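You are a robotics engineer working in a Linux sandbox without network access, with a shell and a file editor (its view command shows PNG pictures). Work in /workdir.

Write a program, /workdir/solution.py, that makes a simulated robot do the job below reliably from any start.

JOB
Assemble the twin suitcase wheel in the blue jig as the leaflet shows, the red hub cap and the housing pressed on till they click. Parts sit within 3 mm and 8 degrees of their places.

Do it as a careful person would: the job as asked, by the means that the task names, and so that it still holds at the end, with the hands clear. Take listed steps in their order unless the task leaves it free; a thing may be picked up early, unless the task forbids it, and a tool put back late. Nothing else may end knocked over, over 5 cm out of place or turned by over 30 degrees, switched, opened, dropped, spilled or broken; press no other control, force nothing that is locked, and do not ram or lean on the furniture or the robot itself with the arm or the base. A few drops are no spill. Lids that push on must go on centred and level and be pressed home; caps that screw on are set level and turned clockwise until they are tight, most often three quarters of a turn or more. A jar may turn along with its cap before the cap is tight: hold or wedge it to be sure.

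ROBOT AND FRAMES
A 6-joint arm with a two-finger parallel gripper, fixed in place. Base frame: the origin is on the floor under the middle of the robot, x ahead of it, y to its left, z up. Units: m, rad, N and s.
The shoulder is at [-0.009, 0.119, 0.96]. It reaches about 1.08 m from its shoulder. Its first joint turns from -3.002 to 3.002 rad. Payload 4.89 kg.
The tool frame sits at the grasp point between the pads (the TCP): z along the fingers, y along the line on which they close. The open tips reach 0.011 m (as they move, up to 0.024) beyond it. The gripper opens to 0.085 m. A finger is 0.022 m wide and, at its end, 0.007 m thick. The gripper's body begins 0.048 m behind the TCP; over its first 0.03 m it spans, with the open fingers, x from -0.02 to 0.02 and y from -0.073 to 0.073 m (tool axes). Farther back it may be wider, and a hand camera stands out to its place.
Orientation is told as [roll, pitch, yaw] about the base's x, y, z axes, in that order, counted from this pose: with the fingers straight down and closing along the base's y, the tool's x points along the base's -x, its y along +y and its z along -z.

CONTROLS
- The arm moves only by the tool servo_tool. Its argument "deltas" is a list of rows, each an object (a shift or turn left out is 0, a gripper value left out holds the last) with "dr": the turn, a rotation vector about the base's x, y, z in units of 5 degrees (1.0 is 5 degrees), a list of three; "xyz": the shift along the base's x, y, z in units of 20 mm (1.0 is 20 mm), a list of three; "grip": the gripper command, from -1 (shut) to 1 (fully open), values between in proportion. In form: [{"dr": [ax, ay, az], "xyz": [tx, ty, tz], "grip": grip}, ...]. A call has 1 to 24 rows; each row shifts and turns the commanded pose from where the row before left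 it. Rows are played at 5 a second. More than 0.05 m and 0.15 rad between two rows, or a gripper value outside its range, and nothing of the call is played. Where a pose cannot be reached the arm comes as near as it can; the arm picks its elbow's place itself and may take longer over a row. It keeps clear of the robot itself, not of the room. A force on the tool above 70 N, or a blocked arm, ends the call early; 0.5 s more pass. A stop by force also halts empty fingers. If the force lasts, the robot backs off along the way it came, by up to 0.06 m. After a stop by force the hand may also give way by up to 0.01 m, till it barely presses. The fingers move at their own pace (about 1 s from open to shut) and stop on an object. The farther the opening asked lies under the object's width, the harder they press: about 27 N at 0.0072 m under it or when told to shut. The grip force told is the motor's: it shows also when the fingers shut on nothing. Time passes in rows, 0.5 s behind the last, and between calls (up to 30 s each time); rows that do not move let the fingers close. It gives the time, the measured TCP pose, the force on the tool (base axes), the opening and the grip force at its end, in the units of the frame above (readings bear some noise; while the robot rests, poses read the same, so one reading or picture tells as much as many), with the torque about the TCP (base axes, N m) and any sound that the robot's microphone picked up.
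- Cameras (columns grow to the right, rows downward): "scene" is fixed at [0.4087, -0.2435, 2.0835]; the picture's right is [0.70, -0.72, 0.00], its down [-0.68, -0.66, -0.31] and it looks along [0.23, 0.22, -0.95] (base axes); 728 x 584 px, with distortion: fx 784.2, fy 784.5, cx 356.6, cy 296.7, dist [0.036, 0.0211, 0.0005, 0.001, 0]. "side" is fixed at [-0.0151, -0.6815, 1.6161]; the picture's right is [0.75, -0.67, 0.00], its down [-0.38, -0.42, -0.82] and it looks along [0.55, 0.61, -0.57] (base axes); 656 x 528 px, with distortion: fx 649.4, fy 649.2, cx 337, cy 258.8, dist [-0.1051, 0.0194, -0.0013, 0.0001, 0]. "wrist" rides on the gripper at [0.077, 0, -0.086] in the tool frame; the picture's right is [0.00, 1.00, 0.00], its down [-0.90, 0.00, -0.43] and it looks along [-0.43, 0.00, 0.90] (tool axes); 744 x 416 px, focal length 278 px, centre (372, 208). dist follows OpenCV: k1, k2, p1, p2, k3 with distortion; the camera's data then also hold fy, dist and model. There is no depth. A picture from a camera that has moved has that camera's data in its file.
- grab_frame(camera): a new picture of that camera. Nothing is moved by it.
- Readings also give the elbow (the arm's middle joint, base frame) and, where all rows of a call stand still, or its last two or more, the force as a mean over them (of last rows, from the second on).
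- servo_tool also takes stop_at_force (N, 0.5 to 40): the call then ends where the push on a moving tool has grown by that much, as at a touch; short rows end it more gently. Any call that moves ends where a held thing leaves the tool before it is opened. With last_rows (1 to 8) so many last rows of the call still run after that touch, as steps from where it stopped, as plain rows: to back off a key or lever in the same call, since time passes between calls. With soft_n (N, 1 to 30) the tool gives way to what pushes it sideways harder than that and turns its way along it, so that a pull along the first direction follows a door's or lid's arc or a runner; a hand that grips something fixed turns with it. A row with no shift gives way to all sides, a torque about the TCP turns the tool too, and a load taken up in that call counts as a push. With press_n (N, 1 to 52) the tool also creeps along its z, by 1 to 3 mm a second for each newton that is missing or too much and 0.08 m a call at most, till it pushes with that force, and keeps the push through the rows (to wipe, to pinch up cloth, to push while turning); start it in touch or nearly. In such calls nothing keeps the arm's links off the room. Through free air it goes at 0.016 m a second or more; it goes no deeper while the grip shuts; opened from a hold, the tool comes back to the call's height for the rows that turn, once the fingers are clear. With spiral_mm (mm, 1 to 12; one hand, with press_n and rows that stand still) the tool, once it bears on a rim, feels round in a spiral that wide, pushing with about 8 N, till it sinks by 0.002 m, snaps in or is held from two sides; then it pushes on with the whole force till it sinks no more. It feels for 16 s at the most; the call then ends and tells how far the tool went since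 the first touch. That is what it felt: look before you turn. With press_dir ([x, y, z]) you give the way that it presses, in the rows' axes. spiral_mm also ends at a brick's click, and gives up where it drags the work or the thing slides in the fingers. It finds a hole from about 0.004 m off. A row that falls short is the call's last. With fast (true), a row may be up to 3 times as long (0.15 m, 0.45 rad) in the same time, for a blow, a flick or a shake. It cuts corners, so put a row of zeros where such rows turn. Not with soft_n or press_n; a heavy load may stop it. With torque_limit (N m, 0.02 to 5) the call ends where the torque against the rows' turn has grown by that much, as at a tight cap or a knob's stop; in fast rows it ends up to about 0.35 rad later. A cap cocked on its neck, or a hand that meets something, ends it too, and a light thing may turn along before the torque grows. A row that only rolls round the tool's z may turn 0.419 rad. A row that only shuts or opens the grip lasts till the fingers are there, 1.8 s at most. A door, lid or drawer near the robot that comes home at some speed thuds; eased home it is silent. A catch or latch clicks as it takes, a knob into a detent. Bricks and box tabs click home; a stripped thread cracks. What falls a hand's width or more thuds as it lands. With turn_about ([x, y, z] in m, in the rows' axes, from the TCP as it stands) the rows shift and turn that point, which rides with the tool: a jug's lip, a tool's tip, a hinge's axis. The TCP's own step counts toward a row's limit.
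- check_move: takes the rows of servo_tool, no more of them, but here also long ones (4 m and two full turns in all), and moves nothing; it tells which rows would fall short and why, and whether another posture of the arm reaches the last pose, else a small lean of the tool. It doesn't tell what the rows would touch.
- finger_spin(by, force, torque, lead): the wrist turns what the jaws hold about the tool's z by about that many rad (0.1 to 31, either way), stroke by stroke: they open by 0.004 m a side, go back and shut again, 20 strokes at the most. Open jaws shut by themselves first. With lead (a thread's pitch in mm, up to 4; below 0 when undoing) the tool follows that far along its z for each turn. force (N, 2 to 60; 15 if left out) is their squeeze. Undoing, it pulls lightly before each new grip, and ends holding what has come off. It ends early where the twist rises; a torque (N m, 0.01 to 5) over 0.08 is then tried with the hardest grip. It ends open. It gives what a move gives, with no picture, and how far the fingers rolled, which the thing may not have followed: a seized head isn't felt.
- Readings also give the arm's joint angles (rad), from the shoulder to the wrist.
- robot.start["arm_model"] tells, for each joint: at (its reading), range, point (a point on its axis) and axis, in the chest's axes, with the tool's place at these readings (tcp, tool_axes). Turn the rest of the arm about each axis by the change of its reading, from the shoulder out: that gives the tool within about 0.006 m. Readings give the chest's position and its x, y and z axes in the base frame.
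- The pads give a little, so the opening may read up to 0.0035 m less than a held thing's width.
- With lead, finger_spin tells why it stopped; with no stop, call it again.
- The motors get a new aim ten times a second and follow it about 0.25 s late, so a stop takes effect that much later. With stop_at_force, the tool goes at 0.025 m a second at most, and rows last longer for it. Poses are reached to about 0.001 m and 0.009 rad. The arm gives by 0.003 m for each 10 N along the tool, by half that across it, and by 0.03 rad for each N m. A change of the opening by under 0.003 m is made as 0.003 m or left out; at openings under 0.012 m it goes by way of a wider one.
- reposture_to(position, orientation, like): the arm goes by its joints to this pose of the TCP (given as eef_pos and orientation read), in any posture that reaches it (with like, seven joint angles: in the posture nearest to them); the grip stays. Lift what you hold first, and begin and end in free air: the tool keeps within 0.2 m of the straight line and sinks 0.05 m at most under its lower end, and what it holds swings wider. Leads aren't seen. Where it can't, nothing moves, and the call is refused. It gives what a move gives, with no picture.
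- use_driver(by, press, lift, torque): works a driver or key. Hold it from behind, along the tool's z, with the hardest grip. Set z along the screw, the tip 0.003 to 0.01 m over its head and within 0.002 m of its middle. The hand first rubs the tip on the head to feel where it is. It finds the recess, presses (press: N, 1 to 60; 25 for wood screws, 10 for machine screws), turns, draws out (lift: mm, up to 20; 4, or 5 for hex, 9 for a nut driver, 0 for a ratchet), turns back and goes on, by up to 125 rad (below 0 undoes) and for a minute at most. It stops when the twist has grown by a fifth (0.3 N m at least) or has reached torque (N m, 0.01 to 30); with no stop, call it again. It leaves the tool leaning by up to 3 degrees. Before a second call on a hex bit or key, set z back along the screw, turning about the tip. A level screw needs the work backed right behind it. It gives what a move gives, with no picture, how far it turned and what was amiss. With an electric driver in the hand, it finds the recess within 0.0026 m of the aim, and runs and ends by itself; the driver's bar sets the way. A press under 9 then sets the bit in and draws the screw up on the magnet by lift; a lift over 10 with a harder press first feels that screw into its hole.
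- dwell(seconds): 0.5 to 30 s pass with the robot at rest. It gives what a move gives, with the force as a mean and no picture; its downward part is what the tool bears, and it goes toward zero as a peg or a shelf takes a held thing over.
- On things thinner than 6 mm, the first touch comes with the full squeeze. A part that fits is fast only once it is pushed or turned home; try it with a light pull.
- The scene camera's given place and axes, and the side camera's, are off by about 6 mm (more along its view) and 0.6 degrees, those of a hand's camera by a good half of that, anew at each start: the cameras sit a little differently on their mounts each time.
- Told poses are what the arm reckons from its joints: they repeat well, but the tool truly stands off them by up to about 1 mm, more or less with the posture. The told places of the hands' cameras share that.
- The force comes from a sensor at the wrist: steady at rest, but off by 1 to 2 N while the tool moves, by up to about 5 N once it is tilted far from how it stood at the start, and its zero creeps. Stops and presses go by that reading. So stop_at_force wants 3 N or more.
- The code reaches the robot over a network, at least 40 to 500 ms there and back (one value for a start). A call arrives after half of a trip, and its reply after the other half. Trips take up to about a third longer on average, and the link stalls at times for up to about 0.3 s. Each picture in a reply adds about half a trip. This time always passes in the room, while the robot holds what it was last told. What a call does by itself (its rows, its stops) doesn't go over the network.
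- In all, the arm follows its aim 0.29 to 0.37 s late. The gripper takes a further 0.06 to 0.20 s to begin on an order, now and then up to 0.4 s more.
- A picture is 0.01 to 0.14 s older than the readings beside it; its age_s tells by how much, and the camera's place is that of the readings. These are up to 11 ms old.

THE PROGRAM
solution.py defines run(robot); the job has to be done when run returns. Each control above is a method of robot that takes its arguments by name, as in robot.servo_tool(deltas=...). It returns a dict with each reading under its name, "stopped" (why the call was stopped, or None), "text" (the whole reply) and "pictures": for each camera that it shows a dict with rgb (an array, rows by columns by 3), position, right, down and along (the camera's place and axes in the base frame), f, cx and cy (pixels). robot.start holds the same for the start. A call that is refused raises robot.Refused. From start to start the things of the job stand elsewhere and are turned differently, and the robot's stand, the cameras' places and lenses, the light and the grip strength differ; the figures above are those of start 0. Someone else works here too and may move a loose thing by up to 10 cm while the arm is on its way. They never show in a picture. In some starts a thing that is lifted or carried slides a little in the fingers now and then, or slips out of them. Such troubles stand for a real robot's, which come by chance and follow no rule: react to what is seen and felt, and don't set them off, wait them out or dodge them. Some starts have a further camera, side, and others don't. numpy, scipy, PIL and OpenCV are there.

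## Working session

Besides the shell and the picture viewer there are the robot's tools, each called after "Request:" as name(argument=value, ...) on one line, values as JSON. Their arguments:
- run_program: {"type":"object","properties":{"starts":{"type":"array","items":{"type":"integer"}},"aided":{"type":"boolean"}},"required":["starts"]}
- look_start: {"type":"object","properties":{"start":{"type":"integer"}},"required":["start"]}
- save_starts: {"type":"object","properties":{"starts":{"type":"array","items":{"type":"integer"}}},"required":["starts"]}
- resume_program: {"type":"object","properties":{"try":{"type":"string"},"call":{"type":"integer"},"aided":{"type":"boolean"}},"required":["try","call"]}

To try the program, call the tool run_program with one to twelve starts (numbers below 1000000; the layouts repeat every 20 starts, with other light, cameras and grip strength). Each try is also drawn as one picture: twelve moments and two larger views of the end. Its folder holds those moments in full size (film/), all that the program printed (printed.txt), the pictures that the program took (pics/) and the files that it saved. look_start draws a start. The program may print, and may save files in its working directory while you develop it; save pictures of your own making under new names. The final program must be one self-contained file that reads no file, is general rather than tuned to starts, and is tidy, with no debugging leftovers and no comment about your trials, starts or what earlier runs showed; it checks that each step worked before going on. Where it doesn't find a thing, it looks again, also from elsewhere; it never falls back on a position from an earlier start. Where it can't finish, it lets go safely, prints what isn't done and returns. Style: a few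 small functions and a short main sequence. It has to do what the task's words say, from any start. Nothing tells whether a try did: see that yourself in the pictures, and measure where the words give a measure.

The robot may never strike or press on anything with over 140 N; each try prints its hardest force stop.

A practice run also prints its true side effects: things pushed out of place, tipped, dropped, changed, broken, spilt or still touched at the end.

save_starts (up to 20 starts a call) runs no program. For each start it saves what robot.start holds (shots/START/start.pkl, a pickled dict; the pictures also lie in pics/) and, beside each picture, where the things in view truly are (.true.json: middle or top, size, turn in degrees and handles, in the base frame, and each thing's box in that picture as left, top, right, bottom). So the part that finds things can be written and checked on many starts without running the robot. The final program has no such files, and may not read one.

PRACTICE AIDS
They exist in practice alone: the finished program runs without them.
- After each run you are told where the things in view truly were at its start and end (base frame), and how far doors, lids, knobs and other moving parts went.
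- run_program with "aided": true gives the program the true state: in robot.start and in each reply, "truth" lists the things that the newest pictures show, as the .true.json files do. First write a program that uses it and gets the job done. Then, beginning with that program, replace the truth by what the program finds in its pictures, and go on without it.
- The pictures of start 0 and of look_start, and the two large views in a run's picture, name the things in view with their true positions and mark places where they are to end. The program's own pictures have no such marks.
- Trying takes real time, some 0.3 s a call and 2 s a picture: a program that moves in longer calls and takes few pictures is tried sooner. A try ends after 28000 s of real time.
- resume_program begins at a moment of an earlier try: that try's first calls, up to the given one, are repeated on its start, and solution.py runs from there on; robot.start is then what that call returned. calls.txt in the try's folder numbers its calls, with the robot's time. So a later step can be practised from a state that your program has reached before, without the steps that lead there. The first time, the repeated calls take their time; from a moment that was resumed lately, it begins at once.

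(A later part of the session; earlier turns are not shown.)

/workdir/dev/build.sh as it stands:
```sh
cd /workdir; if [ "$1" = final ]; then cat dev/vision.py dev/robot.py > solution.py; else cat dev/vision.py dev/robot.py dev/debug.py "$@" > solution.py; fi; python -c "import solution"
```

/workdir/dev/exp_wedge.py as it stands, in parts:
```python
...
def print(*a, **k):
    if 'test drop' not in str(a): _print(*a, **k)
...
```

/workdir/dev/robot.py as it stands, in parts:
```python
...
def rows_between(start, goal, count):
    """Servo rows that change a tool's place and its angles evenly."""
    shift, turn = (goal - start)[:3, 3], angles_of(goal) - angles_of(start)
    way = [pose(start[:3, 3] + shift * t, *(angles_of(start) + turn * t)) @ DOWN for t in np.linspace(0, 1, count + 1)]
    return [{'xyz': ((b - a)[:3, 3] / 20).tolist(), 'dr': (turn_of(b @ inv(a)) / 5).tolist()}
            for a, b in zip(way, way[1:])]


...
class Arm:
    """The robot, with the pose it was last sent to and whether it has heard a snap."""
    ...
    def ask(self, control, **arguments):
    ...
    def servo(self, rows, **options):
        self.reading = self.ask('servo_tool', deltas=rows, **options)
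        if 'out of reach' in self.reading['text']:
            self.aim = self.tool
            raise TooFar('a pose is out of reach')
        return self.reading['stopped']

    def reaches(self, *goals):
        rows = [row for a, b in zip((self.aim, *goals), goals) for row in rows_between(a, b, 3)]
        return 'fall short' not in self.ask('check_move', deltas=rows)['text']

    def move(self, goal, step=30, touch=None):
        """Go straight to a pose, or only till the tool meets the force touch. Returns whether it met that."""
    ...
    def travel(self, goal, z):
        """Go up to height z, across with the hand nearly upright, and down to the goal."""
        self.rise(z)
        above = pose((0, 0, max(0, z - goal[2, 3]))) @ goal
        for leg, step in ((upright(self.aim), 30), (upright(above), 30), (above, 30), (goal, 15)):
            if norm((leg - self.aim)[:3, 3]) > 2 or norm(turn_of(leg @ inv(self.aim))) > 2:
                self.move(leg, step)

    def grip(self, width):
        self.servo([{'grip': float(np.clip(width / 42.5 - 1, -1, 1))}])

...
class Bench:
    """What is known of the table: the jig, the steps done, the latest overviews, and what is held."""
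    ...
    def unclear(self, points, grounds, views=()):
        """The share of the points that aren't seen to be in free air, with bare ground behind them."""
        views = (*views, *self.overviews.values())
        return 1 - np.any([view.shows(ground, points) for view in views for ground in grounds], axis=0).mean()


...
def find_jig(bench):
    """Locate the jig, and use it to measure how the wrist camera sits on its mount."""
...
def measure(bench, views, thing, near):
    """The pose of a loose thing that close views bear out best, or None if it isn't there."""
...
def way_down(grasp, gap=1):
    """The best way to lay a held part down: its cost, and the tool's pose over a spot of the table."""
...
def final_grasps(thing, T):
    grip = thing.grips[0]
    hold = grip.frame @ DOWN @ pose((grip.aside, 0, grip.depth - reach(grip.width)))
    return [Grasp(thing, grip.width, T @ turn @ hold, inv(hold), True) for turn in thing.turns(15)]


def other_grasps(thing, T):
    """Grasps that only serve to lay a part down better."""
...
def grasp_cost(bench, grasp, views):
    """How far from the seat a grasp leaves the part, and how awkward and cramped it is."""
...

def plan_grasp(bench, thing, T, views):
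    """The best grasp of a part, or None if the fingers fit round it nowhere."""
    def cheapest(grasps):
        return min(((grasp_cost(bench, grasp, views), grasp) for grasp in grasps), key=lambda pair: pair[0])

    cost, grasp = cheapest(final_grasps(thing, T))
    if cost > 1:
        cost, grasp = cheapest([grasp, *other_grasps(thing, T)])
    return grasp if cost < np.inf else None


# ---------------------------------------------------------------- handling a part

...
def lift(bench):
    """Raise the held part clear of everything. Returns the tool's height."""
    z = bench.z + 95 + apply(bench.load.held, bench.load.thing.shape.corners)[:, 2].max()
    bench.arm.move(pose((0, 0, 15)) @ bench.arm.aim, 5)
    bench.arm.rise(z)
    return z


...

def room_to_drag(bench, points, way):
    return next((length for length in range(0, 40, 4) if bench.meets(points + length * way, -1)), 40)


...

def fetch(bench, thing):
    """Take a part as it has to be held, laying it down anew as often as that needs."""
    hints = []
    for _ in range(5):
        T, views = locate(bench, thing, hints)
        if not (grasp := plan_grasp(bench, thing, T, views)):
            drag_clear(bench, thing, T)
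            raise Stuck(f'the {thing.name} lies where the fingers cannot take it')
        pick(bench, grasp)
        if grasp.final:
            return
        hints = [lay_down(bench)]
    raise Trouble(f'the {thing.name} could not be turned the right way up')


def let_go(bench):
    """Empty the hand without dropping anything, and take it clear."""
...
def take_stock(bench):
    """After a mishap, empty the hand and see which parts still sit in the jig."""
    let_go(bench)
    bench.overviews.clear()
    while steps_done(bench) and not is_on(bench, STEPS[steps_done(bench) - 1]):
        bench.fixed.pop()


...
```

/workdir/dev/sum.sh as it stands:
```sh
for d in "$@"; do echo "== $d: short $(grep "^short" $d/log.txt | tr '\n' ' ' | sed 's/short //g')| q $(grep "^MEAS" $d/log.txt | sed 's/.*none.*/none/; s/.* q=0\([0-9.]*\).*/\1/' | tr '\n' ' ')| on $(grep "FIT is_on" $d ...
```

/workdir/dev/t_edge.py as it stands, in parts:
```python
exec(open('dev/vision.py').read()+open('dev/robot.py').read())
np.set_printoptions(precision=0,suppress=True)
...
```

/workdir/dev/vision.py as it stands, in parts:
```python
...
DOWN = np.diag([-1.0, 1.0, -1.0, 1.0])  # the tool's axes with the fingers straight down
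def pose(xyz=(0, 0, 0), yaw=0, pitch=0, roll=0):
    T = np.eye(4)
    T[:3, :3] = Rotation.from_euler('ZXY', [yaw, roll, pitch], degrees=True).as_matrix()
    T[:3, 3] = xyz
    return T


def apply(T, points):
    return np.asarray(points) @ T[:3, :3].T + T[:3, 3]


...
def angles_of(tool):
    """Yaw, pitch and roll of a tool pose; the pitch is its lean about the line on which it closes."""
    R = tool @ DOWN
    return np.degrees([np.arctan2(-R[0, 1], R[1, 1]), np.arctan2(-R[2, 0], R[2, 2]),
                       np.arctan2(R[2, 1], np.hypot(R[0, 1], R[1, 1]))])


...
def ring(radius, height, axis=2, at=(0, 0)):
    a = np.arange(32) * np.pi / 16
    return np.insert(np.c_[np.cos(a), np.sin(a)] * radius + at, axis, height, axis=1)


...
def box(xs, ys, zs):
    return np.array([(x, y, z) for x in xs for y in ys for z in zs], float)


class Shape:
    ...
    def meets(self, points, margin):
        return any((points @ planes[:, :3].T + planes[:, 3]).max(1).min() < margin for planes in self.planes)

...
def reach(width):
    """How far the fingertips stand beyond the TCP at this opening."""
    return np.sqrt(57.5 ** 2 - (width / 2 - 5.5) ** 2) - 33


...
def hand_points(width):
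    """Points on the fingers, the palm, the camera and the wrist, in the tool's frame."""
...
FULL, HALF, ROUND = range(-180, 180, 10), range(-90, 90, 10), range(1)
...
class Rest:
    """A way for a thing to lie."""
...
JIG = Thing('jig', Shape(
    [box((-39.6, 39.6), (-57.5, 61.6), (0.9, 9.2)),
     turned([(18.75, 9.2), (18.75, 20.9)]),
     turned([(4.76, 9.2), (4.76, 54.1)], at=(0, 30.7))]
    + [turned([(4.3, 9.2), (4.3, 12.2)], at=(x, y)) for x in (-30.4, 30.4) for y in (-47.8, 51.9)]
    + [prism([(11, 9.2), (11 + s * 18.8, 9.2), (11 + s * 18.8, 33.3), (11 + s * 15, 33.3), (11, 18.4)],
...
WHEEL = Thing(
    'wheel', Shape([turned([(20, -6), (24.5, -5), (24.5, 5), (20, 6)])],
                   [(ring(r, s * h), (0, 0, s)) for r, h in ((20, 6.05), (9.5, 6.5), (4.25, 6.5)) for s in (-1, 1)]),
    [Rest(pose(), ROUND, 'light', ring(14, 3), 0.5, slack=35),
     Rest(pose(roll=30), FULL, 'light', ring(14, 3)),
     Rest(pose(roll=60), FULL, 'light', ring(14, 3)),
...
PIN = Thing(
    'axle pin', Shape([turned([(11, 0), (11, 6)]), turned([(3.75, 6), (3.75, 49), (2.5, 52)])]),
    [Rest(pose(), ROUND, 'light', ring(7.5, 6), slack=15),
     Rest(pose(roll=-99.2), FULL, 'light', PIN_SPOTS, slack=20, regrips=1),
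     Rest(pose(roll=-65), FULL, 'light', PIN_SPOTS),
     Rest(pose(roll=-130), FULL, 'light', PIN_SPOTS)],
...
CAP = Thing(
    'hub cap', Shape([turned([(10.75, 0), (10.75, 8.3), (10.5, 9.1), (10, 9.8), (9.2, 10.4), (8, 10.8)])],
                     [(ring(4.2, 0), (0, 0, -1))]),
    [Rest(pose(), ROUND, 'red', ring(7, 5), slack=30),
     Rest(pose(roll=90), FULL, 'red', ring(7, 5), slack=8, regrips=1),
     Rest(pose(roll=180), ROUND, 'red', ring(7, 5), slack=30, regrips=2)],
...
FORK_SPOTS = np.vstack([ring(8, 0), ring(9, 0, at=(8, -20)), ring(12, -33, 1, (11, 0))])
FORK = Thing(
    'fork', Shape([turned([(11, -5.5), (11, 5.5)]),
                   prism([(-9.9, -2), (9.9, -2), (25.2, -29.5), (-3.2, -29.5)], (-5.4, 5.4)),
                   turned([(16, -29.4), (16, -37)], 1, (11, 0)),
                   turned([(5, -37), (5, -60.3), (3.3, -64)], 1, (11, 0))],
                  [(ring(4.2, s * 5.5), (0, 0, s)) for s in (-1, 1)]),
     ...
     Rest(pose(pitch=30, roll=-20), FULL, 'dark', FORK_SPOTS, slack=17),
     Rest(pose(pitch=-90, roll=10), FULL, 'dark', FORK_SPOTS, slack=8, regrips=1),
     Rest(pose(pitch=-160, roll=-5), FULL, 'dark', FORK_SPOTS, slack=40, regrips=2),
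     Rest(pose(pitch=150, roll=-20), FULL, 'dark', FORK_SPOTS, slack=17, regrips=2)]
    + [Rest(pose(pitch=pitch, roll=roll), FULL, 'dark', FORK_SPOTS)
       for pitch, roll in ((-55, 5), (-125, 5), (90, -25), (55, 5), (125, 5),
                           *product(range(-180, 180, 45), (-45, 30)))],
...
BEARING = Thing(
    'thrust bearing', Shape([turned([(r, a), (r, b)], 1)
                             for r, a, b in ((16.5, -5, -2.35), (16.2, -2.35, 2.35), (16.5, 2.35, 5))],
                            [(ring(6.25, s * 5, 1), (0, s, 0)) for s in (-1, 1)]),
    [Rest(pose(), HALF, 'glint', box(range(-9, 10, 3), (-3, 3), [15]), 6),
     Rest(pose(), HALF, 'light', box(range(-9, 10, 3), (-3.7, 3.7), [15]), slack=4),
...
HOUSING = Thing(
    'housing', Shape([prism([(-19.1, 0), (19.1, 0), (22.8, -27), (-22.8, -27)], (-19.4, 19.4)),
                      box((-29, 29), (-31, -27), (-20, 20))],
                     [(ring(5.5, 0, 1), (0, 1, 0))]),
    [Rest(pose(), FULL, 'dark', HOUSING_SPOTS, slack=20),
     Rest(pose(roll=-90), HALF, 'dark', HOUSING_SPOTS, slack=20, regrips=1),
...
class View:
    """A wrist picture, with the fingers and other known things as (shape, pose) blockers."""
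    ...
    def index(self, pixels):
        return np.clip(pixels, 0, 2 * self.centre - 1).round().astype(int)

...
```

```bash
cd /workdir && python - <<'EOF'
s=open('dev/robot.py').read()
old=s[s.index("def plan_grasp"):s.index("# ---------------------------------------------------------------- handling a part")]
new='''def grasps_in_order(bench, thing, T, views):
    """The possible grasps of a part, best first. The ones that need a regrip are only rated when wanted."""
    def rated(grasps):
        return sorted(((grasp_cost(bench, grasp, views), grasp) for grasp in grasps), key=lambda pair: pair[0])

    yield from (grasp for cost, grasp in rated(final_grasps(thing, T)) if cost < 1)
    yield from (grasp for cost, grasp in rated(chain(final_grasps(thing, T), other_grasps(thing, T))) if cost < np.inf)


def plan_grasp(bench, thing, T, views):
    """The best grasp of a part that the arm reaches, or None."""
    too_far = []
    for grasp in grasps_in_order(bench, thing, T, views):
        if not any(np.allclose(angles_of(grasp.tool), angles) for angles in too_far):
            above = pose((0, 0, 30)) @ grasp.tool @ pose((0, 0, -55))
            if bench.arm.reaches(above, grasp.tool, pose((0, 0, 100)) @ grasp.tool):
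                return grasp
            too_far.append(angles_of(grasp.tool))
    return None


'''
s=s.replace(old,new)
old=s[s.index("def room_to_drag"):s.index("def fetch(")]
new='''def drag_cost(bench, part, tool, way):
    """How soon the part or the hand would meet the jig, and how bare and near the middle the way ends."""
    points = np.vstack([part, apply(tool, hand_points(4))])
    blocked = np.maximum.accumulate([bench.meets(points + length * way, -1) for length in range(0, 41, 5)]).sum()
    end = np.r_[tool[:2, 3], bench.z] + 50 * way
    return blocked + 2 * bench.unclear(end + ring(15, 0), ['table']) + norm(end - apply(bench.jig, (-110, 0, 0))) / 200


def drag_clear(bench, thing, T):
    """Put the shut fingers lightly on top of a part and draw it the way that is most open."""
    arm, part = bench.arm, apply(pose((0, 0, 2)) @ T, thing.shape.points)
    top = part[part[:, 2] > part[:, 2].max() - 2].mean(0) + (0, 0, reach(0))
    tools = [pose(top + shift, yaw) @ DOWN for shift in box((0, -5, 5), (0, -5, 5), [0]) for yaw in (0, -45, -90)]
    tool, way = min(product(tools, ring(1, 0)[::2]), key=lambda option: drag_cost(bench, part, *option))
    arm.grip(0)
    arm.travel(pose((0, 0, 25)) @ tool, bench.z + 105)
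    arm.move(pose((0, 0, -7)) @ tool, 2, touch=3)
    if arm.tool[2, 3] < tool[2, 3] + 2:
        arm.servo([{}] * 4 + rows_between(arm.aim, pose(40 * way) @ arm.aim, 16), press_n=4, stop_at_force=10)
        arm.aim = arm.tool


'''
s=s.replace(old,new)
open('dev/robot.py','w').write(s)
s=open('dev/vision.py').read()
s=s.replace('''     Rest(pose(pitch=-90, roll=10), FULL, 'dark', FORK_SPOTS, slack=8, regrips=1),
''','''     Rest(pose(pitch=-90, roll=10), FULL, 'dark', FORK_SPOTS, slack=8, regrips=1),
     Rest(pose(pitch=90, roll=-28), FULL, 'dark', FORK_SPOTS, slack=8, regrips=1),
''').replace("(-125, 5), (90, -25), (55, 5)","(-125, 5), (55, 5)")
open('dev/vision.py','w').write(s)
EOF
awk 'length>120{print FILENAME": "FNR}' dev/vision.py dev/robot.py
cat > dev/t_243.py <<'EOF'
import sys,glob,pickle,time
exec(open('dev/vision.py').read()+open('dev/robot.py').read())
np.set_printoptions(precision=0,suppress=True,linewidth=200)
TH={t.name:t for t in (JIG,PIN,WHEEL,FORK,CAP,BEARING,HOUSING)}
def load(run,n):
    pic,tool,w,table,mount,bl,truth=pickle.load(open(f'{run}/v{n:03d}.pkl','rb'))
    pic['rgb']=cv2.imdecode(pic['rgb'],1); return View(pic,tool,w,table,mount,[(TH[k].shape,T) for k,T in bl])
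run='runs/037_start243'; vs=[load(run,n) for n in (56,57,58)]
b=Bench(None); b.fixed=vs[0].blockers[1:]; b.jig=b.fixed[0][1]; b.overviews={n:load(run,n) for n in (52,53,54,55)}
T=measure(b,vs,FORK,np.array([861,-122,757.])); seen=[]
for g in grasps_in_order(b,FORK,T,vs):
    a=angles_of(g.tool).round().tolist()
    if a not in seen: seen.append(a); d=way_down(g); print(a,g.width,'%.2f'%grasp_cost(b,g,vs),'down %.2f'%d[0],'off %.2f'%g.cost)
    if len(seen)>12: break
t0=time.time(); part=apply(pose((0,0,2))@T,FORK.shape.points); top=part[part[:,2]>part[:,2].max()-2].mean(0)+(0,0,reach(0))
print([(int(i*22.5),round(float(drag_cost(b,part,pose(top)@DOWN,w)),1)) for i,w in enumerate(ring(1,0)[::2])],(time.time()-t0)*27)
cv2.imwrite('view/a.png',np.hstack([b.overviews[54].rgb,vs[0].rgb])[::-1,::-1,::-1])
EOF
python dev/t_243.py
```

```text
[90.0, -0.0, -0.0] 32 4.44 down 2.50 off 0.00
[-90.0, -0.0, 0.0] 32 4.55 down 2.50 off 0.00
[90.0, -10.0, -0.0] 32 4.57 down 2.53 off 0.10
[90.0, -20.0, -0.0] 32 4.57 down 2.57 off 0.17
[-90.0, -10.0, 0.0] 32 4.66 down 2.53 off 0.15
[90.0, 15.0, -0.0] 32 4.68 down 2.55 off 0.15
[-90.0, -20.0, 0.0] 32 4.69 down 2.57 off 0.26
[-90.0, 15.0, 0.0] 32 4.71 down 2.55 off 0.22
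[75.0, -10.0, 26.0] 32 5.31 down 1.28 off 0.28
[75.0, 0.0, 26.0] 32 5.50 down 1.25 off 0.20
[75.0, -20.0, 26.0] 32 5.69 down 1.32 off 0.70
[75.0, 15.0, 26.0] 32 5.94 down 1.24 off 0.20
[-105.0, 0.0, -26.0] 32 6.00 down 1.25 off 0.15
[(0, 3.8), (22, 3.8), (45, 3.7), (67, 3.6), (90, 3.0), (112, 2.9), (135, 3.2), (157, 3.1), (180, 3.1), (202, 2.9), (225, 2.2), (247, 1.7), (270, 1.8), (292, 1.9), (315, 2.7), (337, 3.9)] 9.939406156539917
```

View /workdir/view/a.png

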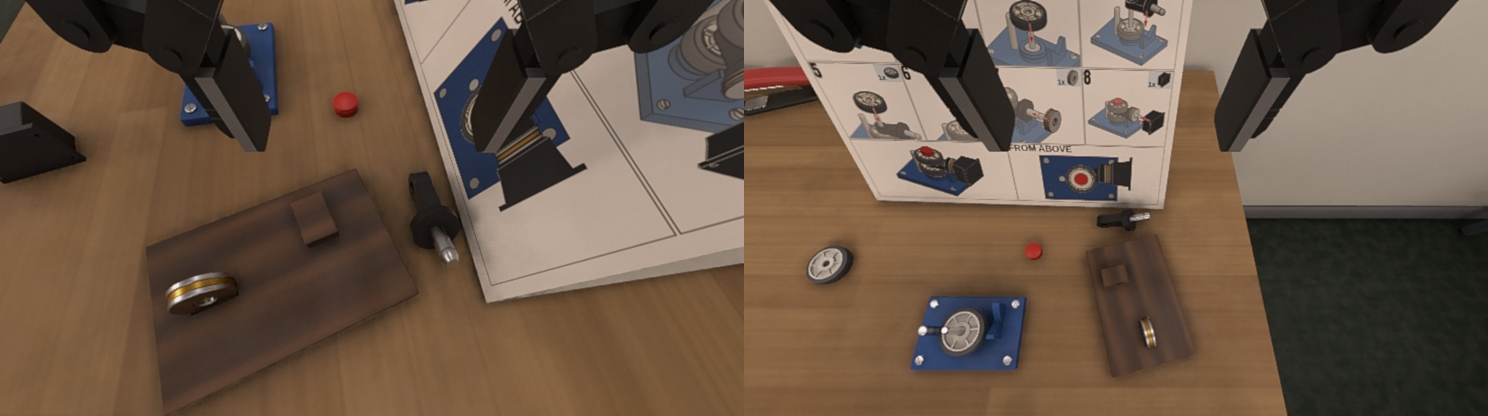

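```bash
cd /workdir && sh dev/build.sh
```

```text
(no output)
```

Request:
run_program(starts=[242,243,245,252,253,254,255,256,257,258])

```text
start 242: the program ran to its end; ended at 1341 s after 683 calls; force stops 0; side effects: none; picture: runs/038_start242/film.png
truly, at the start (base frame, m): axle pin middle [0.569, 0.015, 0.766], turned 17.0 degrees; suitcase wheel middle [0.883, 0.072, 0.746], turned 0.0 degrees; suitcase wheel middle [0.636, 0.228, 0.746], turned 5.0 degrees; wheel fork middle [0.832, -0.087, 0.768], turned -6.0 degrees; thrust bearing middle [0.752, -0.073, 0.763], turned -6.0 degrees; hub cap middle [0.905, -0.065, 0.746], turned 28.0 degrees; wheel housing middle [0.633, -0.036, 0.76], turned -17.0 degrees; roll of webbing middle [0.64, 0.555, 0.75], turned -90.0 degrees
truly, at the end (base frame, m): axle pin middle [0.77, 0.111, 0.782], turned -29.0 degrees; suitcase wheel middle [0.77, 0.11, 0.769], turned -90.0 degrees; suitcase wheel middle [0.77, 0.111, 0.794], turned -88.0 degrees; wheel fork middle [0.778, 0.084, 0.781], turned 0.0 degrees; thrust bearing middle [0.781, 0.068, 0.781], turned 180.0 degrees; hub cap middle [0.77, 0.111, 0.807], turned -62.0 degrees; wheel housing middle [0.781, 0.047, 0.781], turned 0.0 degrees; fork rest middle [0.784, -0.077, 0.751], turned -96.0 degrees; leaflet middle [1.056, 0.185, 0.873], turned -85.0 degrees
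truly, parts that move: white card box inner wall turns from 90 (shut) to 0 (open) degrees: -0 at the start, -0 to -0 on the way, -0 at the end; white card box wall top turns from 90 (shut) to 0 (open) degrees: -0 at the start, -0 to -0 on the way, -0 at the end; white card box front wall turns from 90 (shut) to 0 (open) degrees: -0 at the start, -0 to -0 on the way, -0 at the end; white card box left front ear turns from 90 (shut) to 0 (open) degrees: -0 at the start, -0 to -0 on the way, -0 at the end; white card box right front ear turns from 90 (shut) to 0 (open) degrees: -0 at the start, -0 to -0 on the way, -0 at the end
Trying again: stopped in row 10: the held thing left the tool; the commanded pose is now the measured one
Trying again: stopped in row 5: the held thing left the tool; the commanded pose is now the measured one
Trying again: the fork has moved or was missed
Trying again: the fork has moved or was missed
Trying again: the fork has moved or was missed

start 243: the program ran to its end; ended at 683 s after 307 calls; force stops 0; side effects: none; picture: runs/038_start243/film.png
truly, at the start (base frame, m): axle pin middle [0.495, 0.051, 0.766], turned 99.0 degrees; suitcase wheel middle [0.599, 0.246, 0.746], turned 8.0 degrees; suitcase wheel middle [0.8, 0.266, 0.746], turned -143.0 degrees; wheel fork middle [0.799, -0.132, 0.768], turned 14.0 degrees; thrust bearing middle [0.719, -0.147, 0.763], turned 14.0 degrees; hub cap middle [0.819, 0.0, 0.746], turned 30.0 degrees; wheel housing middle [0.573, -0.009, 0.76], turned 12.0 degrees; fork rest middle [0.758, -0.137, 0.751], turned -76.0 degrees; leaflet middle [0.986, 0.027, 0.873], turned -92.0 degrees
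truly, at the end (base frame, m): axle pin middle [0.72, 0.061, 0.782], turned 10.0 degrees; suitcase wheel middle [0.72, 0.061, 0.768], turned -85.0 degrees; suitcase wheel middle [0.72, 0.061, 0.794], turned 132.0 degrees; wheel fork middle [0.728, 0.034, 0.781], turned 0.0 degrees; thrust bearing middle [0.731, 0.019, 0.781], turned 0.0 degrees; hub cap middle [0.72, 0.061, 0.807], turned -59.0 degrees; wheel housing middle [0.731, -0.002, 0.781], turned 0.0 degrees; fork rest middle [0.758, -0.137, 0.751], turned -76.0 degrees; leaflet middle [0.986, 0.027, 0.873], turned -92.0 degrees
truly, parts that move: white card box inner wall turns from 90 (shut) to 0 (open) degrees: -0 at the start, -0 to -0 on the way, -0 at the end; white card box wall top turns from 90 (shut) to 0 (open) degrees: -0 at the start, -0 to -0 on the way, -0 at the end; stapler arm turns from 0 (shut) to 9 (open) degrees: -0 at the start, -0 to -0 on the way, -0 at the end; white card box right front ear turns from 90 (shut) to 0 (open) degrees: -0 at the start, -0 to -0 on the way, -0 at the end

start 245: the program ran to its end; ended at 553 s after 301 calls; force stops 0; side effects: none; picture: runs/038_start245/film.png
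truly, at the start (base frame, m): axle pin middle [0.691, 0.291, 0.766], turned -128.0 degrees; suitcase wheel middle [0.565, 0.298, 0.746], turned -19.0 degrees; suitcase wheel middle [0.837, 0.225, 0.746], turned 158.0 degrees; wheel fork middle [0.765, -0.037, 0.768], turned 11.0 degrees; thrust bearing middle [0.684, -0.047, 0.763], turned 11.0 degrees; hub cap middle [0.772, 0.052, 0.746], turned 160.0 degrees; wheel housing middle [0.556, 0.098, 0.76], turned 28.0 degrees; fork rest middle [0.724, -0.04, 0.751], turned -79.0 degrees
truly, at the end (base frame, m): axle pin middle [0.72, 0.161, 0.782], turned 142.0 degrees; suitcase wheel middle [0.72, 0.161, 0.794], turned -110.0 degrees; suitcase wheel middle [0.72, 0.16, 0.769], turned 83.0 degrees; wheel fork middle [0.728, 0.134, 0.781], turned 0.0 degrees; thrust bearing middle [0.731, 0.118, 0.781], turned 0.0 degrees; hub cap middle [0.72, 0.161, 0.807], turned 70.0 degrees; wheel housing middle [0.731, 0.097, 0.781], turned 0.0 degrees; fork rest middle [0.724, -0.04, 0.751], turned -79.0 degrees; leaflet middle [1.034, 0.222, 0.873], turned -82.0 degrees
truly, parts that move: stapler arm turns from 0 (shut) to 9 (open) degrees: -0 at the start, -0 to -0 on the way, -0 at the end

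start 252: the program ran to its end; ended at 555 s after 309 calls; force stops 0; side effects: none; picture: runs/038_start252/film.png
truly, at the start (base frame, m): axle pin middle [0.829, 0.112, 0.766], turned -100.0 degrees; suitcase wheel middle [0.863, -0.094, 0.746], turned -8.0 degrees; suitcase wheel middle [0.83, 0.233, 0.746], turned 72.0 degrees; wheel fork middle [0.887, -0.214, 0.768], turned -2.0 degrees; thrust bearing middle [0.806, -0.205, 0.763], turned -2.0 degrees; hub cap middle [0.748, 0.297, 0.746], turned -150.0 degrees; wheel housing middle [0.704, -0.098, 0.76], turned -28.0 degrees
truly, at the end (base frame, m): axle pin middle [0.77, 0.011, 0.782], turned 171.0 degrees; suitcase wheel middle [0.77, 0.011, 0.769], turned -98.0 degrees; suitcase wheel middle [0.77, 0.011, 0.794], turned -19.0 degrees; wheel fork middle [0.778, -0.016, 0.781], turned 0.0 degrees; thrust bearing middle [0.781, -0.031, 0.781], turned 0.0 degrees; hub cap middle [0.77, 0.011, 0.807], turned 120.0 degrees; wheel housing middle [0.781, -0.052, 0.781], turned 0.0 degrees; fork rest middle [0.846, -0.207, 0.751], turned -92.0 degrees; leaflet middle [1.085, 0.032, 0.873], turned -89.0 degrees
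truly, parts that move: stapler arm turns from 0 (shut) to 9 (open) degrees: -0 at the start, -0 to -0 on the way, -0 at the end; white card box inner wall turns from 90 (shut) to 0 (open) degrees: -0 at the start, -0 to -0 on the way, -0 at the end; white card box wall top turns from 90 (shut) to 0 (open) degrees: -0 at the start, -0 to -0 on the way, -0 at the end; white card box front wall turns from 90 (shut) to 0 (open) degrees: -0 at the start, -0 to -0 on the way, -0 at the end; white card box right front ear turns from 90 (shut) to 0 (open) degrees: -0 at the start, -0 to -0 on the way, -0 at the end

start 253: the program ran to its end; ended at 683 s after 357 calls; force stops 0; side effects: none; picture: runs/038_start253/film.png
truly, at the start (base frame, m): axle pin middle [0.823, 0.184, 0.766], turned -114.0 degrees; suitcase wheel middle [0.572, 0.118, 0.746], turned 102.0 degrees; suitcase wheel middle [0.795, 0.016, 0.746], turned 138.0 degrees; wheel fork middle [0.764, -0.122, 0.768], turned -2.0 degrees; thrust bearing middle [0.683, -0.114, 0.763], turned -2.0 degrees; hub cap middle [0.61, 0.033, 0.746], turned 30.0 degrees; wheel housing middle [0.542, 0.009, 0.76], turned -5.0 degrees; fork rest middle [0.723, -0.116, 0.751], turned -92.0 degrees
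truly, at the end (base frame, m): axle pin middle [0.72, 0.061, 0.782], turned 156.0 degrees; suitcase wheel middle [0.72, 0.061, 0.794], turned 16.0 degrees; suitcase wheel middle [0.72, 0.061, 0.769], turned 49.0 degrees; wheel fork middle [0.728, 0.034, 0.781], turned 0.0 degrees; thrust bearing middle [0.731, 0.019, 0.781], turned 0.0 degrees; hub cap middle [0.72, 0.061, 0.807], turned -60.0 degrees; wheel housing middle [0.731, -0.002, 0.781], turned 0.0 degrees; fork rest middle [0.723, -0.116, 0.751], turned -92.0 degrees; leaflet middle [1.003, -0.052, 0.873], turned -106.0 degrees
truly, parts that move: stapler arm turns from 0 (shut) to 9 (open) degrees: -0 at the start, -0 to -0 on the way, -0 at the end
Trying again: the wheel has moved or was missed

start 254: the program ran to its end; ended at 716 s after 358 calls; force stops 0; side effects: none; picture: runs/038_start254/film.png
truly, at the start (base frame, m): axle pin middle [0.553, 0.347, 0.766], turned 32.0 degrees; suitcase wheel middle [0.595, 0.003, 0.746], turned 84.0 degrees; suitcase wheel middle [0.715, 0.326, 0.746], turned 26.0 degrees; wheel fork middle [0.699, -0.136, 0.768], turned -5.0 degrees; thrust bearing middle [0.618, -0.124, 0.763], turned -5.0 degrees; hub cap middle [0.489, -0.179, 0.746], turned -154.0 degrees; wheel housing middle [0.482, -0.009, 0.76], turned 10.0 degrees; roll of webbing middle [0.54, 0.555, 0.75], turned -90.0 degrees; packet of rings middle [0.665, 0.55, 0.75], turned 4.0 degrees
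truly, at the end (base frame, m): axle pin middle [0.67, 0.111, 0.782], turned -56.0 degrees; suitcase wheel middle [0.67, 0.11, 0.794], turned -6.0 degrees; suitcase wheel middle [0.67, 0.11, 0.769], turned -68.0 degrees; wheel fork middle [0.678, 0.084, 0.781], turned 0.0 degrees; thrust bearing middle [0.681, 0.068, 0.781], turned 0.0 degrees; hub cap middle [0.67, 0.111, 0.807], turned 143.0 degrees; wheel housing middle [0.681, 0.047, 0.781], turned 0.0 degrees; fork rest middle [0.658, -0.127, 0.751], turned -95.0 degrees; leaflet middle [0.918, 0.093, 0.873], turned -103.0 degrees
truly, parts that move: white card box inner wall turns from 90 (shut) to 0 (open) degrees: -0 at the start, -0 to -0 on the way, -0 at the end; white card box wall top turns from 90 (shut) to 0 (open) degrees: -0 at the start, -0 to -0 on the way, -0 at the end; white card box left front ear turns from 90 (shut) to 0 (open) degrees: -0 at the start, -0 to -0 on the way, -0 at the end; white card box front wall turns from 90 (shut) to 0 (open) degrees: -0 at the start, -0 to -0 on the way, -0 at the end; white card box right front ear turns from 90 (shut) to 0 (open) degrees: -0 at the start, -0 to -0 on the way, -0 at the end; stapler arm turns from 0 (shut) to 9 (open) degrees: -0 at the start, -0 to -0 on the way, -0 at the end
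Trying again: stopped in row 4: the held thing left the tool; the commanded pose is now the measured one

start 255: the program ran to its end; ended at 792 s after 372 calls; force stops 0; side effects: none; picture: runs/038_start255/film.png
truly, at the start (base frame, m): axle pin middle [0.549, -0.165, 0.766], turned -21.0 degrees; suitcase wheel middle [0.637, 0.03, 0.746], turned 87.0 degrees; suitcase wheel middle [0.573, 0.112, 0.746], turned 166.0 degrees; wheel fork middle [0.816, -0.22, 0.768], turned 14.0 degrees; thrust bearing middle [0.736, -0.236, 0.763], turned 14.0 degrees; hub cap middle [0.819, 0.099, 0.746], turned -48.0 degrees; wheel housing middle [0.588, -0.23, 0.76], turned 10.0 degrees; roll of webbing middle [0.59, 0.405, 0.75], turned -90.0 degrees
truly, at the end (base frame, m): axle pin middle [0.72, -0.04, 0.782], turned -107.0 degrees; suitcase wheel middle [0.72, -0.039, 0.768], turned -1.0 degrees; suitcase wheel middle [0.72, -0.04, 0.794], turned 64.0 degrees; wheel fork middle [0.728, -0.066, 0.781], turned 0.0 degrees; thrust bearing middle [0.731, -0.082, 0.781], turned 0.0 degrees; hub cap middle [0.72, -0.04, 0.807], turned -141.0 degrees; wheel housing middle [0.731, -0.103, 0.781], turned 0.0 degrees; fork rest middle [0.775, -0.226, 0.751], turned -76.0 degrees; leaflet middle [0.995, -0.13, 0.873], turned -84.0 degrees
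truly, parts that move: stapler arm turns from 0 (shut) to 9 (open) degrees: -0 at the start, -0 to -0 on the way, -0 at the end; white card box inner wall turns from 90 (shut) to 0 (open) degrees: -0 at the start, -0 to -0 on the way, -0 at the end
Trying again: the housing has slid too far in the fingers

start 256: the program ran to its end; ended at 630 s after 306 calls; force stops 0; side effects: none; picture: runs/038_start256/film.png
truly, at the start (base frame, m): axle pin middle [0.86, 0.068, 0.766], turned 64.0 degrees; suitcase wheel middle [0.621, 0.151, 0.746], turned 55.0 degrees; suitcase wheel middle [0.886, 0.226, 0.746], turned 97.0 degrees; wheel fork middle [0.831, -0.063, 0.768], turned 3.0 degrees; thrust bearing middle [0.75, -0.061, 0.763], turned 3.0 degrees; hub cap middle [0.913, 0.029, 0.746], turned -177.0 degrees; wheel housing middle [0.641, 0.035, 0.76], turned 21.0 degrees
truly, at the end (base frame, m): axle pin middle [0.77, 0.111, 0.782], turned -26.0 degrees; suitcase wheel middle [0.77, 0.11, 0.794], turned -33.0 degrees; suitcase wheel middle [0.77, 0.11, 0.769], turned 7.0 degrees; wheel fork middle [0.778, 0.084, 0.781], turned 0.0 degrees; thrust bearing middle [0.781, 0.068, 0.781], turned 0.0 degrees; hub cap middle [0.77, 0.111, 0.807], turned 93.0 degrees; wheel housing middle [0.781, 0.047, 0.781], turned 0.0 degrees; fork rest middle [0.79, -0.06, 0.751], turned -87.0 degrees; leaflet middle [1.077, 0.126, 0.873], turned -99.0 degrees
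truly, parts that move: stapler arm turns from 0 (shut) to 9 (open) degrees: -0 at the start, -0 to -0 on the way, -0 at the end

start 257: the program ran to its end; ended at 616 s after 306 calls; force stops 0; side effects: none; picture: runs/038_start257/film.png
truly, at the start (base frame, m): axle pin middle [0.649, 0.121, 0.766], turned 148.0 degrees; suitcase wheel middle [0.529, 0.013, 0.746], turned 43.0 degrees; suitcase wheel middle [0.563, -0.101, 0.746], turned 18.0 degrees; wheel fork middle [0.706, -0.207, 0.768], turned 8.0 degrees; thrust bearing middle [0.624, -0.214, 0.763], turned 8.0 degrees; hub cap middle [0.485, -0.092, 0.746], turned -80.0 degrees; wheel housing middle [0.483, -0.17, 0.76], turned -2.0 degrees
truly, at the end (base frame, m): axle pin middle [0.67, 0.011, 0.782], turned 56.0 degrees; suitcase wheel middle [0.67, 0.011, 0.768], turned -49.0 degrees; suitcase wheel middle [0.67, 0.01, 0.794], turned -66.0 degrees; wheel fork middle [0.678, -0.016, 0.781], turned 0.0 degrees; thrust bearing middle [0.681, -0.032, 0.781], turned 0.0 degrees; hub cap middle [0.67, 0.011, 0.807], turned -141.0 degrees; wheel housing middle [0.681, -0.053, 0.781], turned 0.0 degrees; fork rest middle [0.664, -0.208, 0.751], turned -82.0 degrees; leaflet middle [0.936, -0.101, 0.873], turned -95.0 degrees
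truly, parts that move: stapler arm turns from 0 (shut) to 9 (open) degrees: -0 at the start, -0 to -0 on the way, -0 at the end

start 258: the program ran to its end; ended at 558 s after 315 calls; force stops 0; side effects: none; picture: runs/038_start258/film.png
truly, at the start (base frame, m): axle pin middle [0.742, -0.023, 0.766], turned 137.0 degrees; suitcase wheel middle [0.699, 0.261, 0.746], turned 157.0 degrees; suitcase wheel middle [0.494, 0.021, 0.746], turned 101.0 degrees; wheel fork middle [0.739, -0.12, 0.768], turned 2.0 degrees; thrust bearing middle [0.657, -0.118, 0.763], turned 2.0 degrees; hub cap middle [0.676, 0.327, 0.746], turned -63.0 degrees; wheel housing middle [0.529, -0.098, 0.76], turned -26.0 degrees
truly, at the end (base frame, m): axle pin middle [0.67, 0.11, 0.782], turned 49.0 degrees; suitcase wheel middle [0.67, 0.11, 0.769], turned 69.0 degrees; suitcase wheel middle [0.67, 0.11, 0.794], turned 59.0 degrees; wheel fork middle [0.678, 0.084, 0.781], turned 0.0 degrees; thrust bearing middle [0.681, 0.068, 0.781], turned 0.0 degrees; hub cap middle [0.67, 0.11, 0.807], turned -151.0 degrees; wheel housing middle [0.681, 0.047, 0.78], turned 0.0 degrees; fork rest middle [0.697, -0.116, 0.751], turned -88.0 degrees; leaflet middle [0.922, 0.092, 0.873], turned -87.0 degrees
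truly, parts that move: white card box inner wall turns from 90 (shut) to 0 (open) degrees: -0 at the start, -0 to -0 on the way, -0 at the end; stapler arm turns from 0 (shut) to 9 (open) degrees: -0 at the start, -0 to -0 on the way, -0 at the end; white card box wall top turns from 90 (shut) to 0 (open) degrees: -0 at the start, -0 to -0 on the way, -0 at the end; white card box front wall turns from 90 (shut) to 0 (open) degrees: -0 at the start, -0 to -0 on the way, -0 at the end; white card box left front ear turns from 90 (shut) to 0 (open) degrees: -0 at the start, -0 to -0 on the way, -0 at the end; white card box right front ear turns from 90 (shut) to 0 (open) degrees: -0 at the start, -0 to -0 on the way, -0 at the end
```

```bash
cd /workdir; r=runs/038_start242; awk '/row 5: the held/{p=1} /^short/{if(p) exit} p' $r/log.txt | grep "pick {\|^PLAN\|^Trying\|^MEAS\|FIT pick\|lowered {" | sed 's/stop_at_force/saf/' | cut -c1-175; sh dev/sum.sh runs/038_start25[2-8] | grep "^==" | cut -c1-250
```

```text
Trying again: stopped in row 5: the held thing left the tool; the commanded pose is now the measured one
MEAS v52 axle pin q=0.55 c=[853.4 103.4 748.4] ypr=[ 155. -180.  -81.]  low=0.0 34s
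PLAN [-115.  -20.    0.] w 8 cost 2.70 down 1.39 [-0. 70.  0.] off 0.23 11s
  do #195 pick {'grip': 22} t=359.9 p=[866.6 130.4 850.9] a=[-114.8  -19.9    0.1] F=[0.0, 0.3, 0.4] w=21.9 
FIT pick v53 axle pin q=0.69 moved=[ 0.5  0.8 -0.4][0. 0. 0.] c=[853.7 102.8 747.7] ypr=[ 155. -180.  -81.] 
  do #202 pick {'saf': 6} t=369.2 p=[858.5 114.3 771.2] a=[-115.3  -20.1    0. ] F=[-0.8, -0.4, 5.2] w=21.9 
  do #203 pick {'grip': 0} t=370.6 p=[858.4 114.3 769. ] a=[-114.9  -20.2   -0.1] F=[0.3, 0.1, 0.2] w=8.1 
  do #214 lowered {'saf': 5} t=390.6 p=[729.8 305.7 791.2] a=[90.2 69.9  0.2] F=[0.1, 1.0, -1.1] w=8.1 
  do #215 lowered {'saf': 4} t=392.8 p=[729.9 305.9 780.1] a=[90.2 70.   0.1] F=[0.1, 1.6, 1.8] w=8.1 
MEAS v56 axle pin q=0.89 c=[729.9 289.5 766.8] ypr=[-0. -0. -0.]  low=0.0 12s
PLAN [-0. -0. -0.] w 8 cost 0.25 final 3s
  do #232 pick {'grip': 22} t=426.9 p=[730.1 289.1 877.7] a=[ 0.2 -0.  -0.1] F=[0.4, 0.6, 0.4] w=21.6 
FIT pick v57 axle pin q=0.75 moved=[-0.1  0.1  0.5][-0. -0. -0.] c=[729.7 289.4 767.2] ypr=[90. -0. -0.] 
  do #236 pick {'saf': 6} t=432.6 p=[729.8 289.1 792.8] a=[ 0.2 -0.  -0.1] F=[0.6, 0.6, 1.0] w=21.6 
  do #237 pick {'grip': 0} t=434.2 p=[729.8 289.2 793. ] a=[-0.3  0.  -0.1] F=[0.7, 0.8, 1.2] w=8.1 
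== runs/038_start252: short 0.0 0.2 -0.4 0.2 1.4 -0.9 0.5 | q .90 .91 .66 .91 MEAS v41 hub cap q=1.00 c=[747.  298.6 746.1] ypr=[ 0.  0. -0.]  low=0.5 7s .84 .70 | on .87 .88 .69 .72 .99 .99 .88 .71 | snap press:27 put_on:6 | Done
== runs/038_start253: short -0.3 0.1 -0.5 -0.3 0.8 -0.4 0.6 | q .89 .94 .72 .95 .95 MEAS v53 hub cap q=1.00 c=[610.2  33.6 746.6] ypr=[ 0. -0.  0.]  low=0.4 11s .88 .85 | on .83 .91 .77 .77 .23 .23 .24 .21 .19 .15 .75 .98 .96 .94 .81 | snap press:27 
== runs/038_start254: short -0.3 0.6 -0.0 0.5 1.3 -1.1 0.4 | q .88 .95 .72 .95 MEAS v41 hub cap q=1.00 c=[ 489.2 -179.6  746.8] ypr=[0. 0. 0.]  low=0.6 8s .87 .77 .81 | on .90 .89 .69 .83 .93 .99 .94 .90 .11 .27 .16 .21 .17 .14 .75 | snap press:27 pu
== runs/038_start255: short -1.2 0.2 0.5 0.2 0.8 -0.9 0.4 | q .89 .89 .63 .89 MEAS v41 hub cap q=1.00 c=[819.   99.4 747.1] ypr=[0. 0. 0.]  low=0.5 9s .80 .72 .73 | on .85 .88 .67 .71 .99 .98 .92 .87 .10 .08 .14 .10 .14 .14 .70 | snap press:27 put_on
== runs/038_start256: short 0.1 0.1 -0.1 0.2 1.0 -0.4 0.3 | q .92 .98 .77 .97 MEAS v41 hub cap q=1.00 c=[913.   28.2 746.9] ypr=[ 0. -0.  0.]  low=0.3 9s .90 .84 | on .84 .91 .79 .91 .95 1.00 .94 .86 | snap press:27 put_on:6 | Done
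== runs/038_start257: short -0.1 0.2 -0.1 0.3 0.8 -0.3 0.4 | q .90 .96 .73 .96 .99 .83 .83 | on .92 .87 .75 .85 .89 .99 .96 .77 | snap press:27 put_on:6 | Done
== runs/038_start258: short 0.1 0.3 -0.2 0.1 1.5 -0.6 -0.2 | q .92 .97 .77 .95 MEAS v41 hub cap q=1.00 c=[676.3 327.6 747. ] ypr=[-0.  0. -0.]  low=0.6 8s .89 .84 | on .89 .89 .77 .86 .90 .99 .94 .82 | snap press:27 put_on:6 | Done
```

```bash
cd /workdir; r=runs/038_start242; awk '/^MEAS.*fork/{p=1} p' $r/log.txt | awk '/^short/{exit} 1' | grep "pick {'s\|pick {'grip': 0\|^PLAN\|^Trying\|^MEAS\|FIT pick\|lowered {" | sed 's/stop_at_force/saf/; s/ a=\[[^]]*\] F=/ F=/' | cut -c1-150
```

```text
MEAS v70 fork q=0.70 c=[796.7 -72.6 767.3] ypr=[-14. -11. -11.]  low=11.9 20s
PLAN [-102.  -11.   10.] w 32 cost 0.50 final 8s
FIT pick v71 fork q=0.76 moved=[-0.2 -0.4 -0.6][ 0. -0.  0.] c=[796.5 -73.  766.8] ypr=[-14. -11. -11.] 
  do #309 pick {'saf': 6} t=583.2 p=[794.7 -76.9 796.4] F=[-0.2, 0.8, 0.2] w=46.4 ['stopped in row 11: FS']
Trying again: the fork has moved or was missed
MEAS v82 fork q=0.67 c=[789.2 -73.8 767.2] ypr=[-15. -31.   0.]  low=11.9 38s
PLAN [75. -0. -1.] w 32 cost 1.43 down 1.02 [-0.  5. 10.] off 0.00 9s
  do #353 pick {'saf': 6} t=676.4 p=[790.  -81.  795.4] F=[0.1, 0.0, 1.0] w=46.4 ['stopped in row 11: FS']
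Trying again: the fork has moved or was missed
MEAS v93 fork q=0.65 c=[787.2 -73.3 767.3] ypr=[-16. -21.  -4.]  low=11.9 37s
PLAN [-105.   -4.   21.] w 32 cost 1.52 final 11s
  do #394 pick {'saf': 6} t=761.5 p=[775.2 -76.7 806. ] F=[0.2, 1.0, 2.4] w=46.4 ['stopped in row 10: FS']
Trying again: the fork has moved or was missed
MEAS v104 fork q=0.69 c=[787.2 -73.5 767.1] ypr=[-16. -21.  -4.]  low=11.6 19s
PLAN [-107.   -0.   -9.] w 32 cost 1.59 down 1.00 [  0.  -1. -10.] off 0.00 9s
  do #438 pick {'saf': 6} t=851.4 p=[791.6 -81.7 787. ] F=[0.3, 0.4, 1.2] w=46.4 
  do #439 pick {'grip': 0} t=853.0 p=[791.7 -81.9 787.4] F=[0.5, 0.3, 1.5] w=32.1 
  do #444 lowered {'saf': 5} t=865.5 p=[680.7  41.8 785.9] F=[0.1, 0.7, 0.7] w=32.1 
  do #445 lowered {'saf': 4} t=867.9 p=[680.7  41.7 775.7] F=[-0.1, 0.3, 1.9] w=32.1 ['stopped in row 7: FS']
MEAS v107 fork q=0.65 c=[673.7  35.3 755.4] ypr=[ 91. -24.  -3.]  low=0.0 20s
PLAN [ 2. -3. 24.] w 32 cost 0.64 final 8s
FIT pick v108 fork q=0.66 moved=[ 0.1 -0.6 -1.5][-0.  0.  0.] c=[674.3  36.1 754. ] ypr=[ 91. -24.  -3.] 
  do #465 pick {'saf': 6} t=919.1 p=[682.6  30.5 774.5] F=[-0.3, -0.7, 1.3] w=46.4 
  do #466 pick {'grip': 0} t=921.1 p=[682.6  30.4 774.8] F=[-0.4, -0.6, 1.8] w=32.1 
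```

```bash
cd /workdir && cat > dev/exp_lift.py <<'EOF'

def run(robot):
    rng = np.random.default_rng(int(robot.start['pictures']['wrist']['rgb'].sum()) % 99973)
    bench = Bench(Arm(robot)); arm = bench.arm; find_jig(bench); report = []
    for thing, count in ((FORK, 4), (BEARING, 2)):
        home = None
        for k in range(count + 1):
            patience, tries = 16, 0
            while True:
                try:
                    if tries or k: take_stock(bench)
                    fetch(bench, thing); break
                except Trouble as trouble:
                    print('  again:', trouble); tries += 1; patience -= trouble.weight
                    if patience <= 0: break
            report.append(f"{thing.name[:4]}{k}:{tries if patience > 0 else 'FAIL'}")
            if patience <= 0: break
            print('short 0')
            try:
                if home is None: home = arm.tool @ bench.load.held
                if k == count: let_go(bench); break
                goal = pose((0, 0, rng.uniform(15, 60))) @ home @ inv(bench.load.held)
                if abs(angles_of(goal)[0]) > 140 or abs(angles_of(goal)[1]) > 40: goal = pose(goal[:3, 3], -90) @ DOWN
                arm.travel(goal, lift(bench))
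                arm.servo([{'xyz': [0, 0, 0.75], 'grip': (bench.load.width + 5) / 42.5 - 1}] * 3); arm.aim = arm.tool
                arm.ask('dwell', seconds=1); print('DROP', thing.name, arm.tool[:3, 3])
            except Trouble as trouble: print('DROP', thing.name, trouble)
        with suppress(Trouble): let_go(bench)
    builtins.print(*report)
EOF
sh dev/build.sh dev/exp_lift.py
```

```text
(no output)
```

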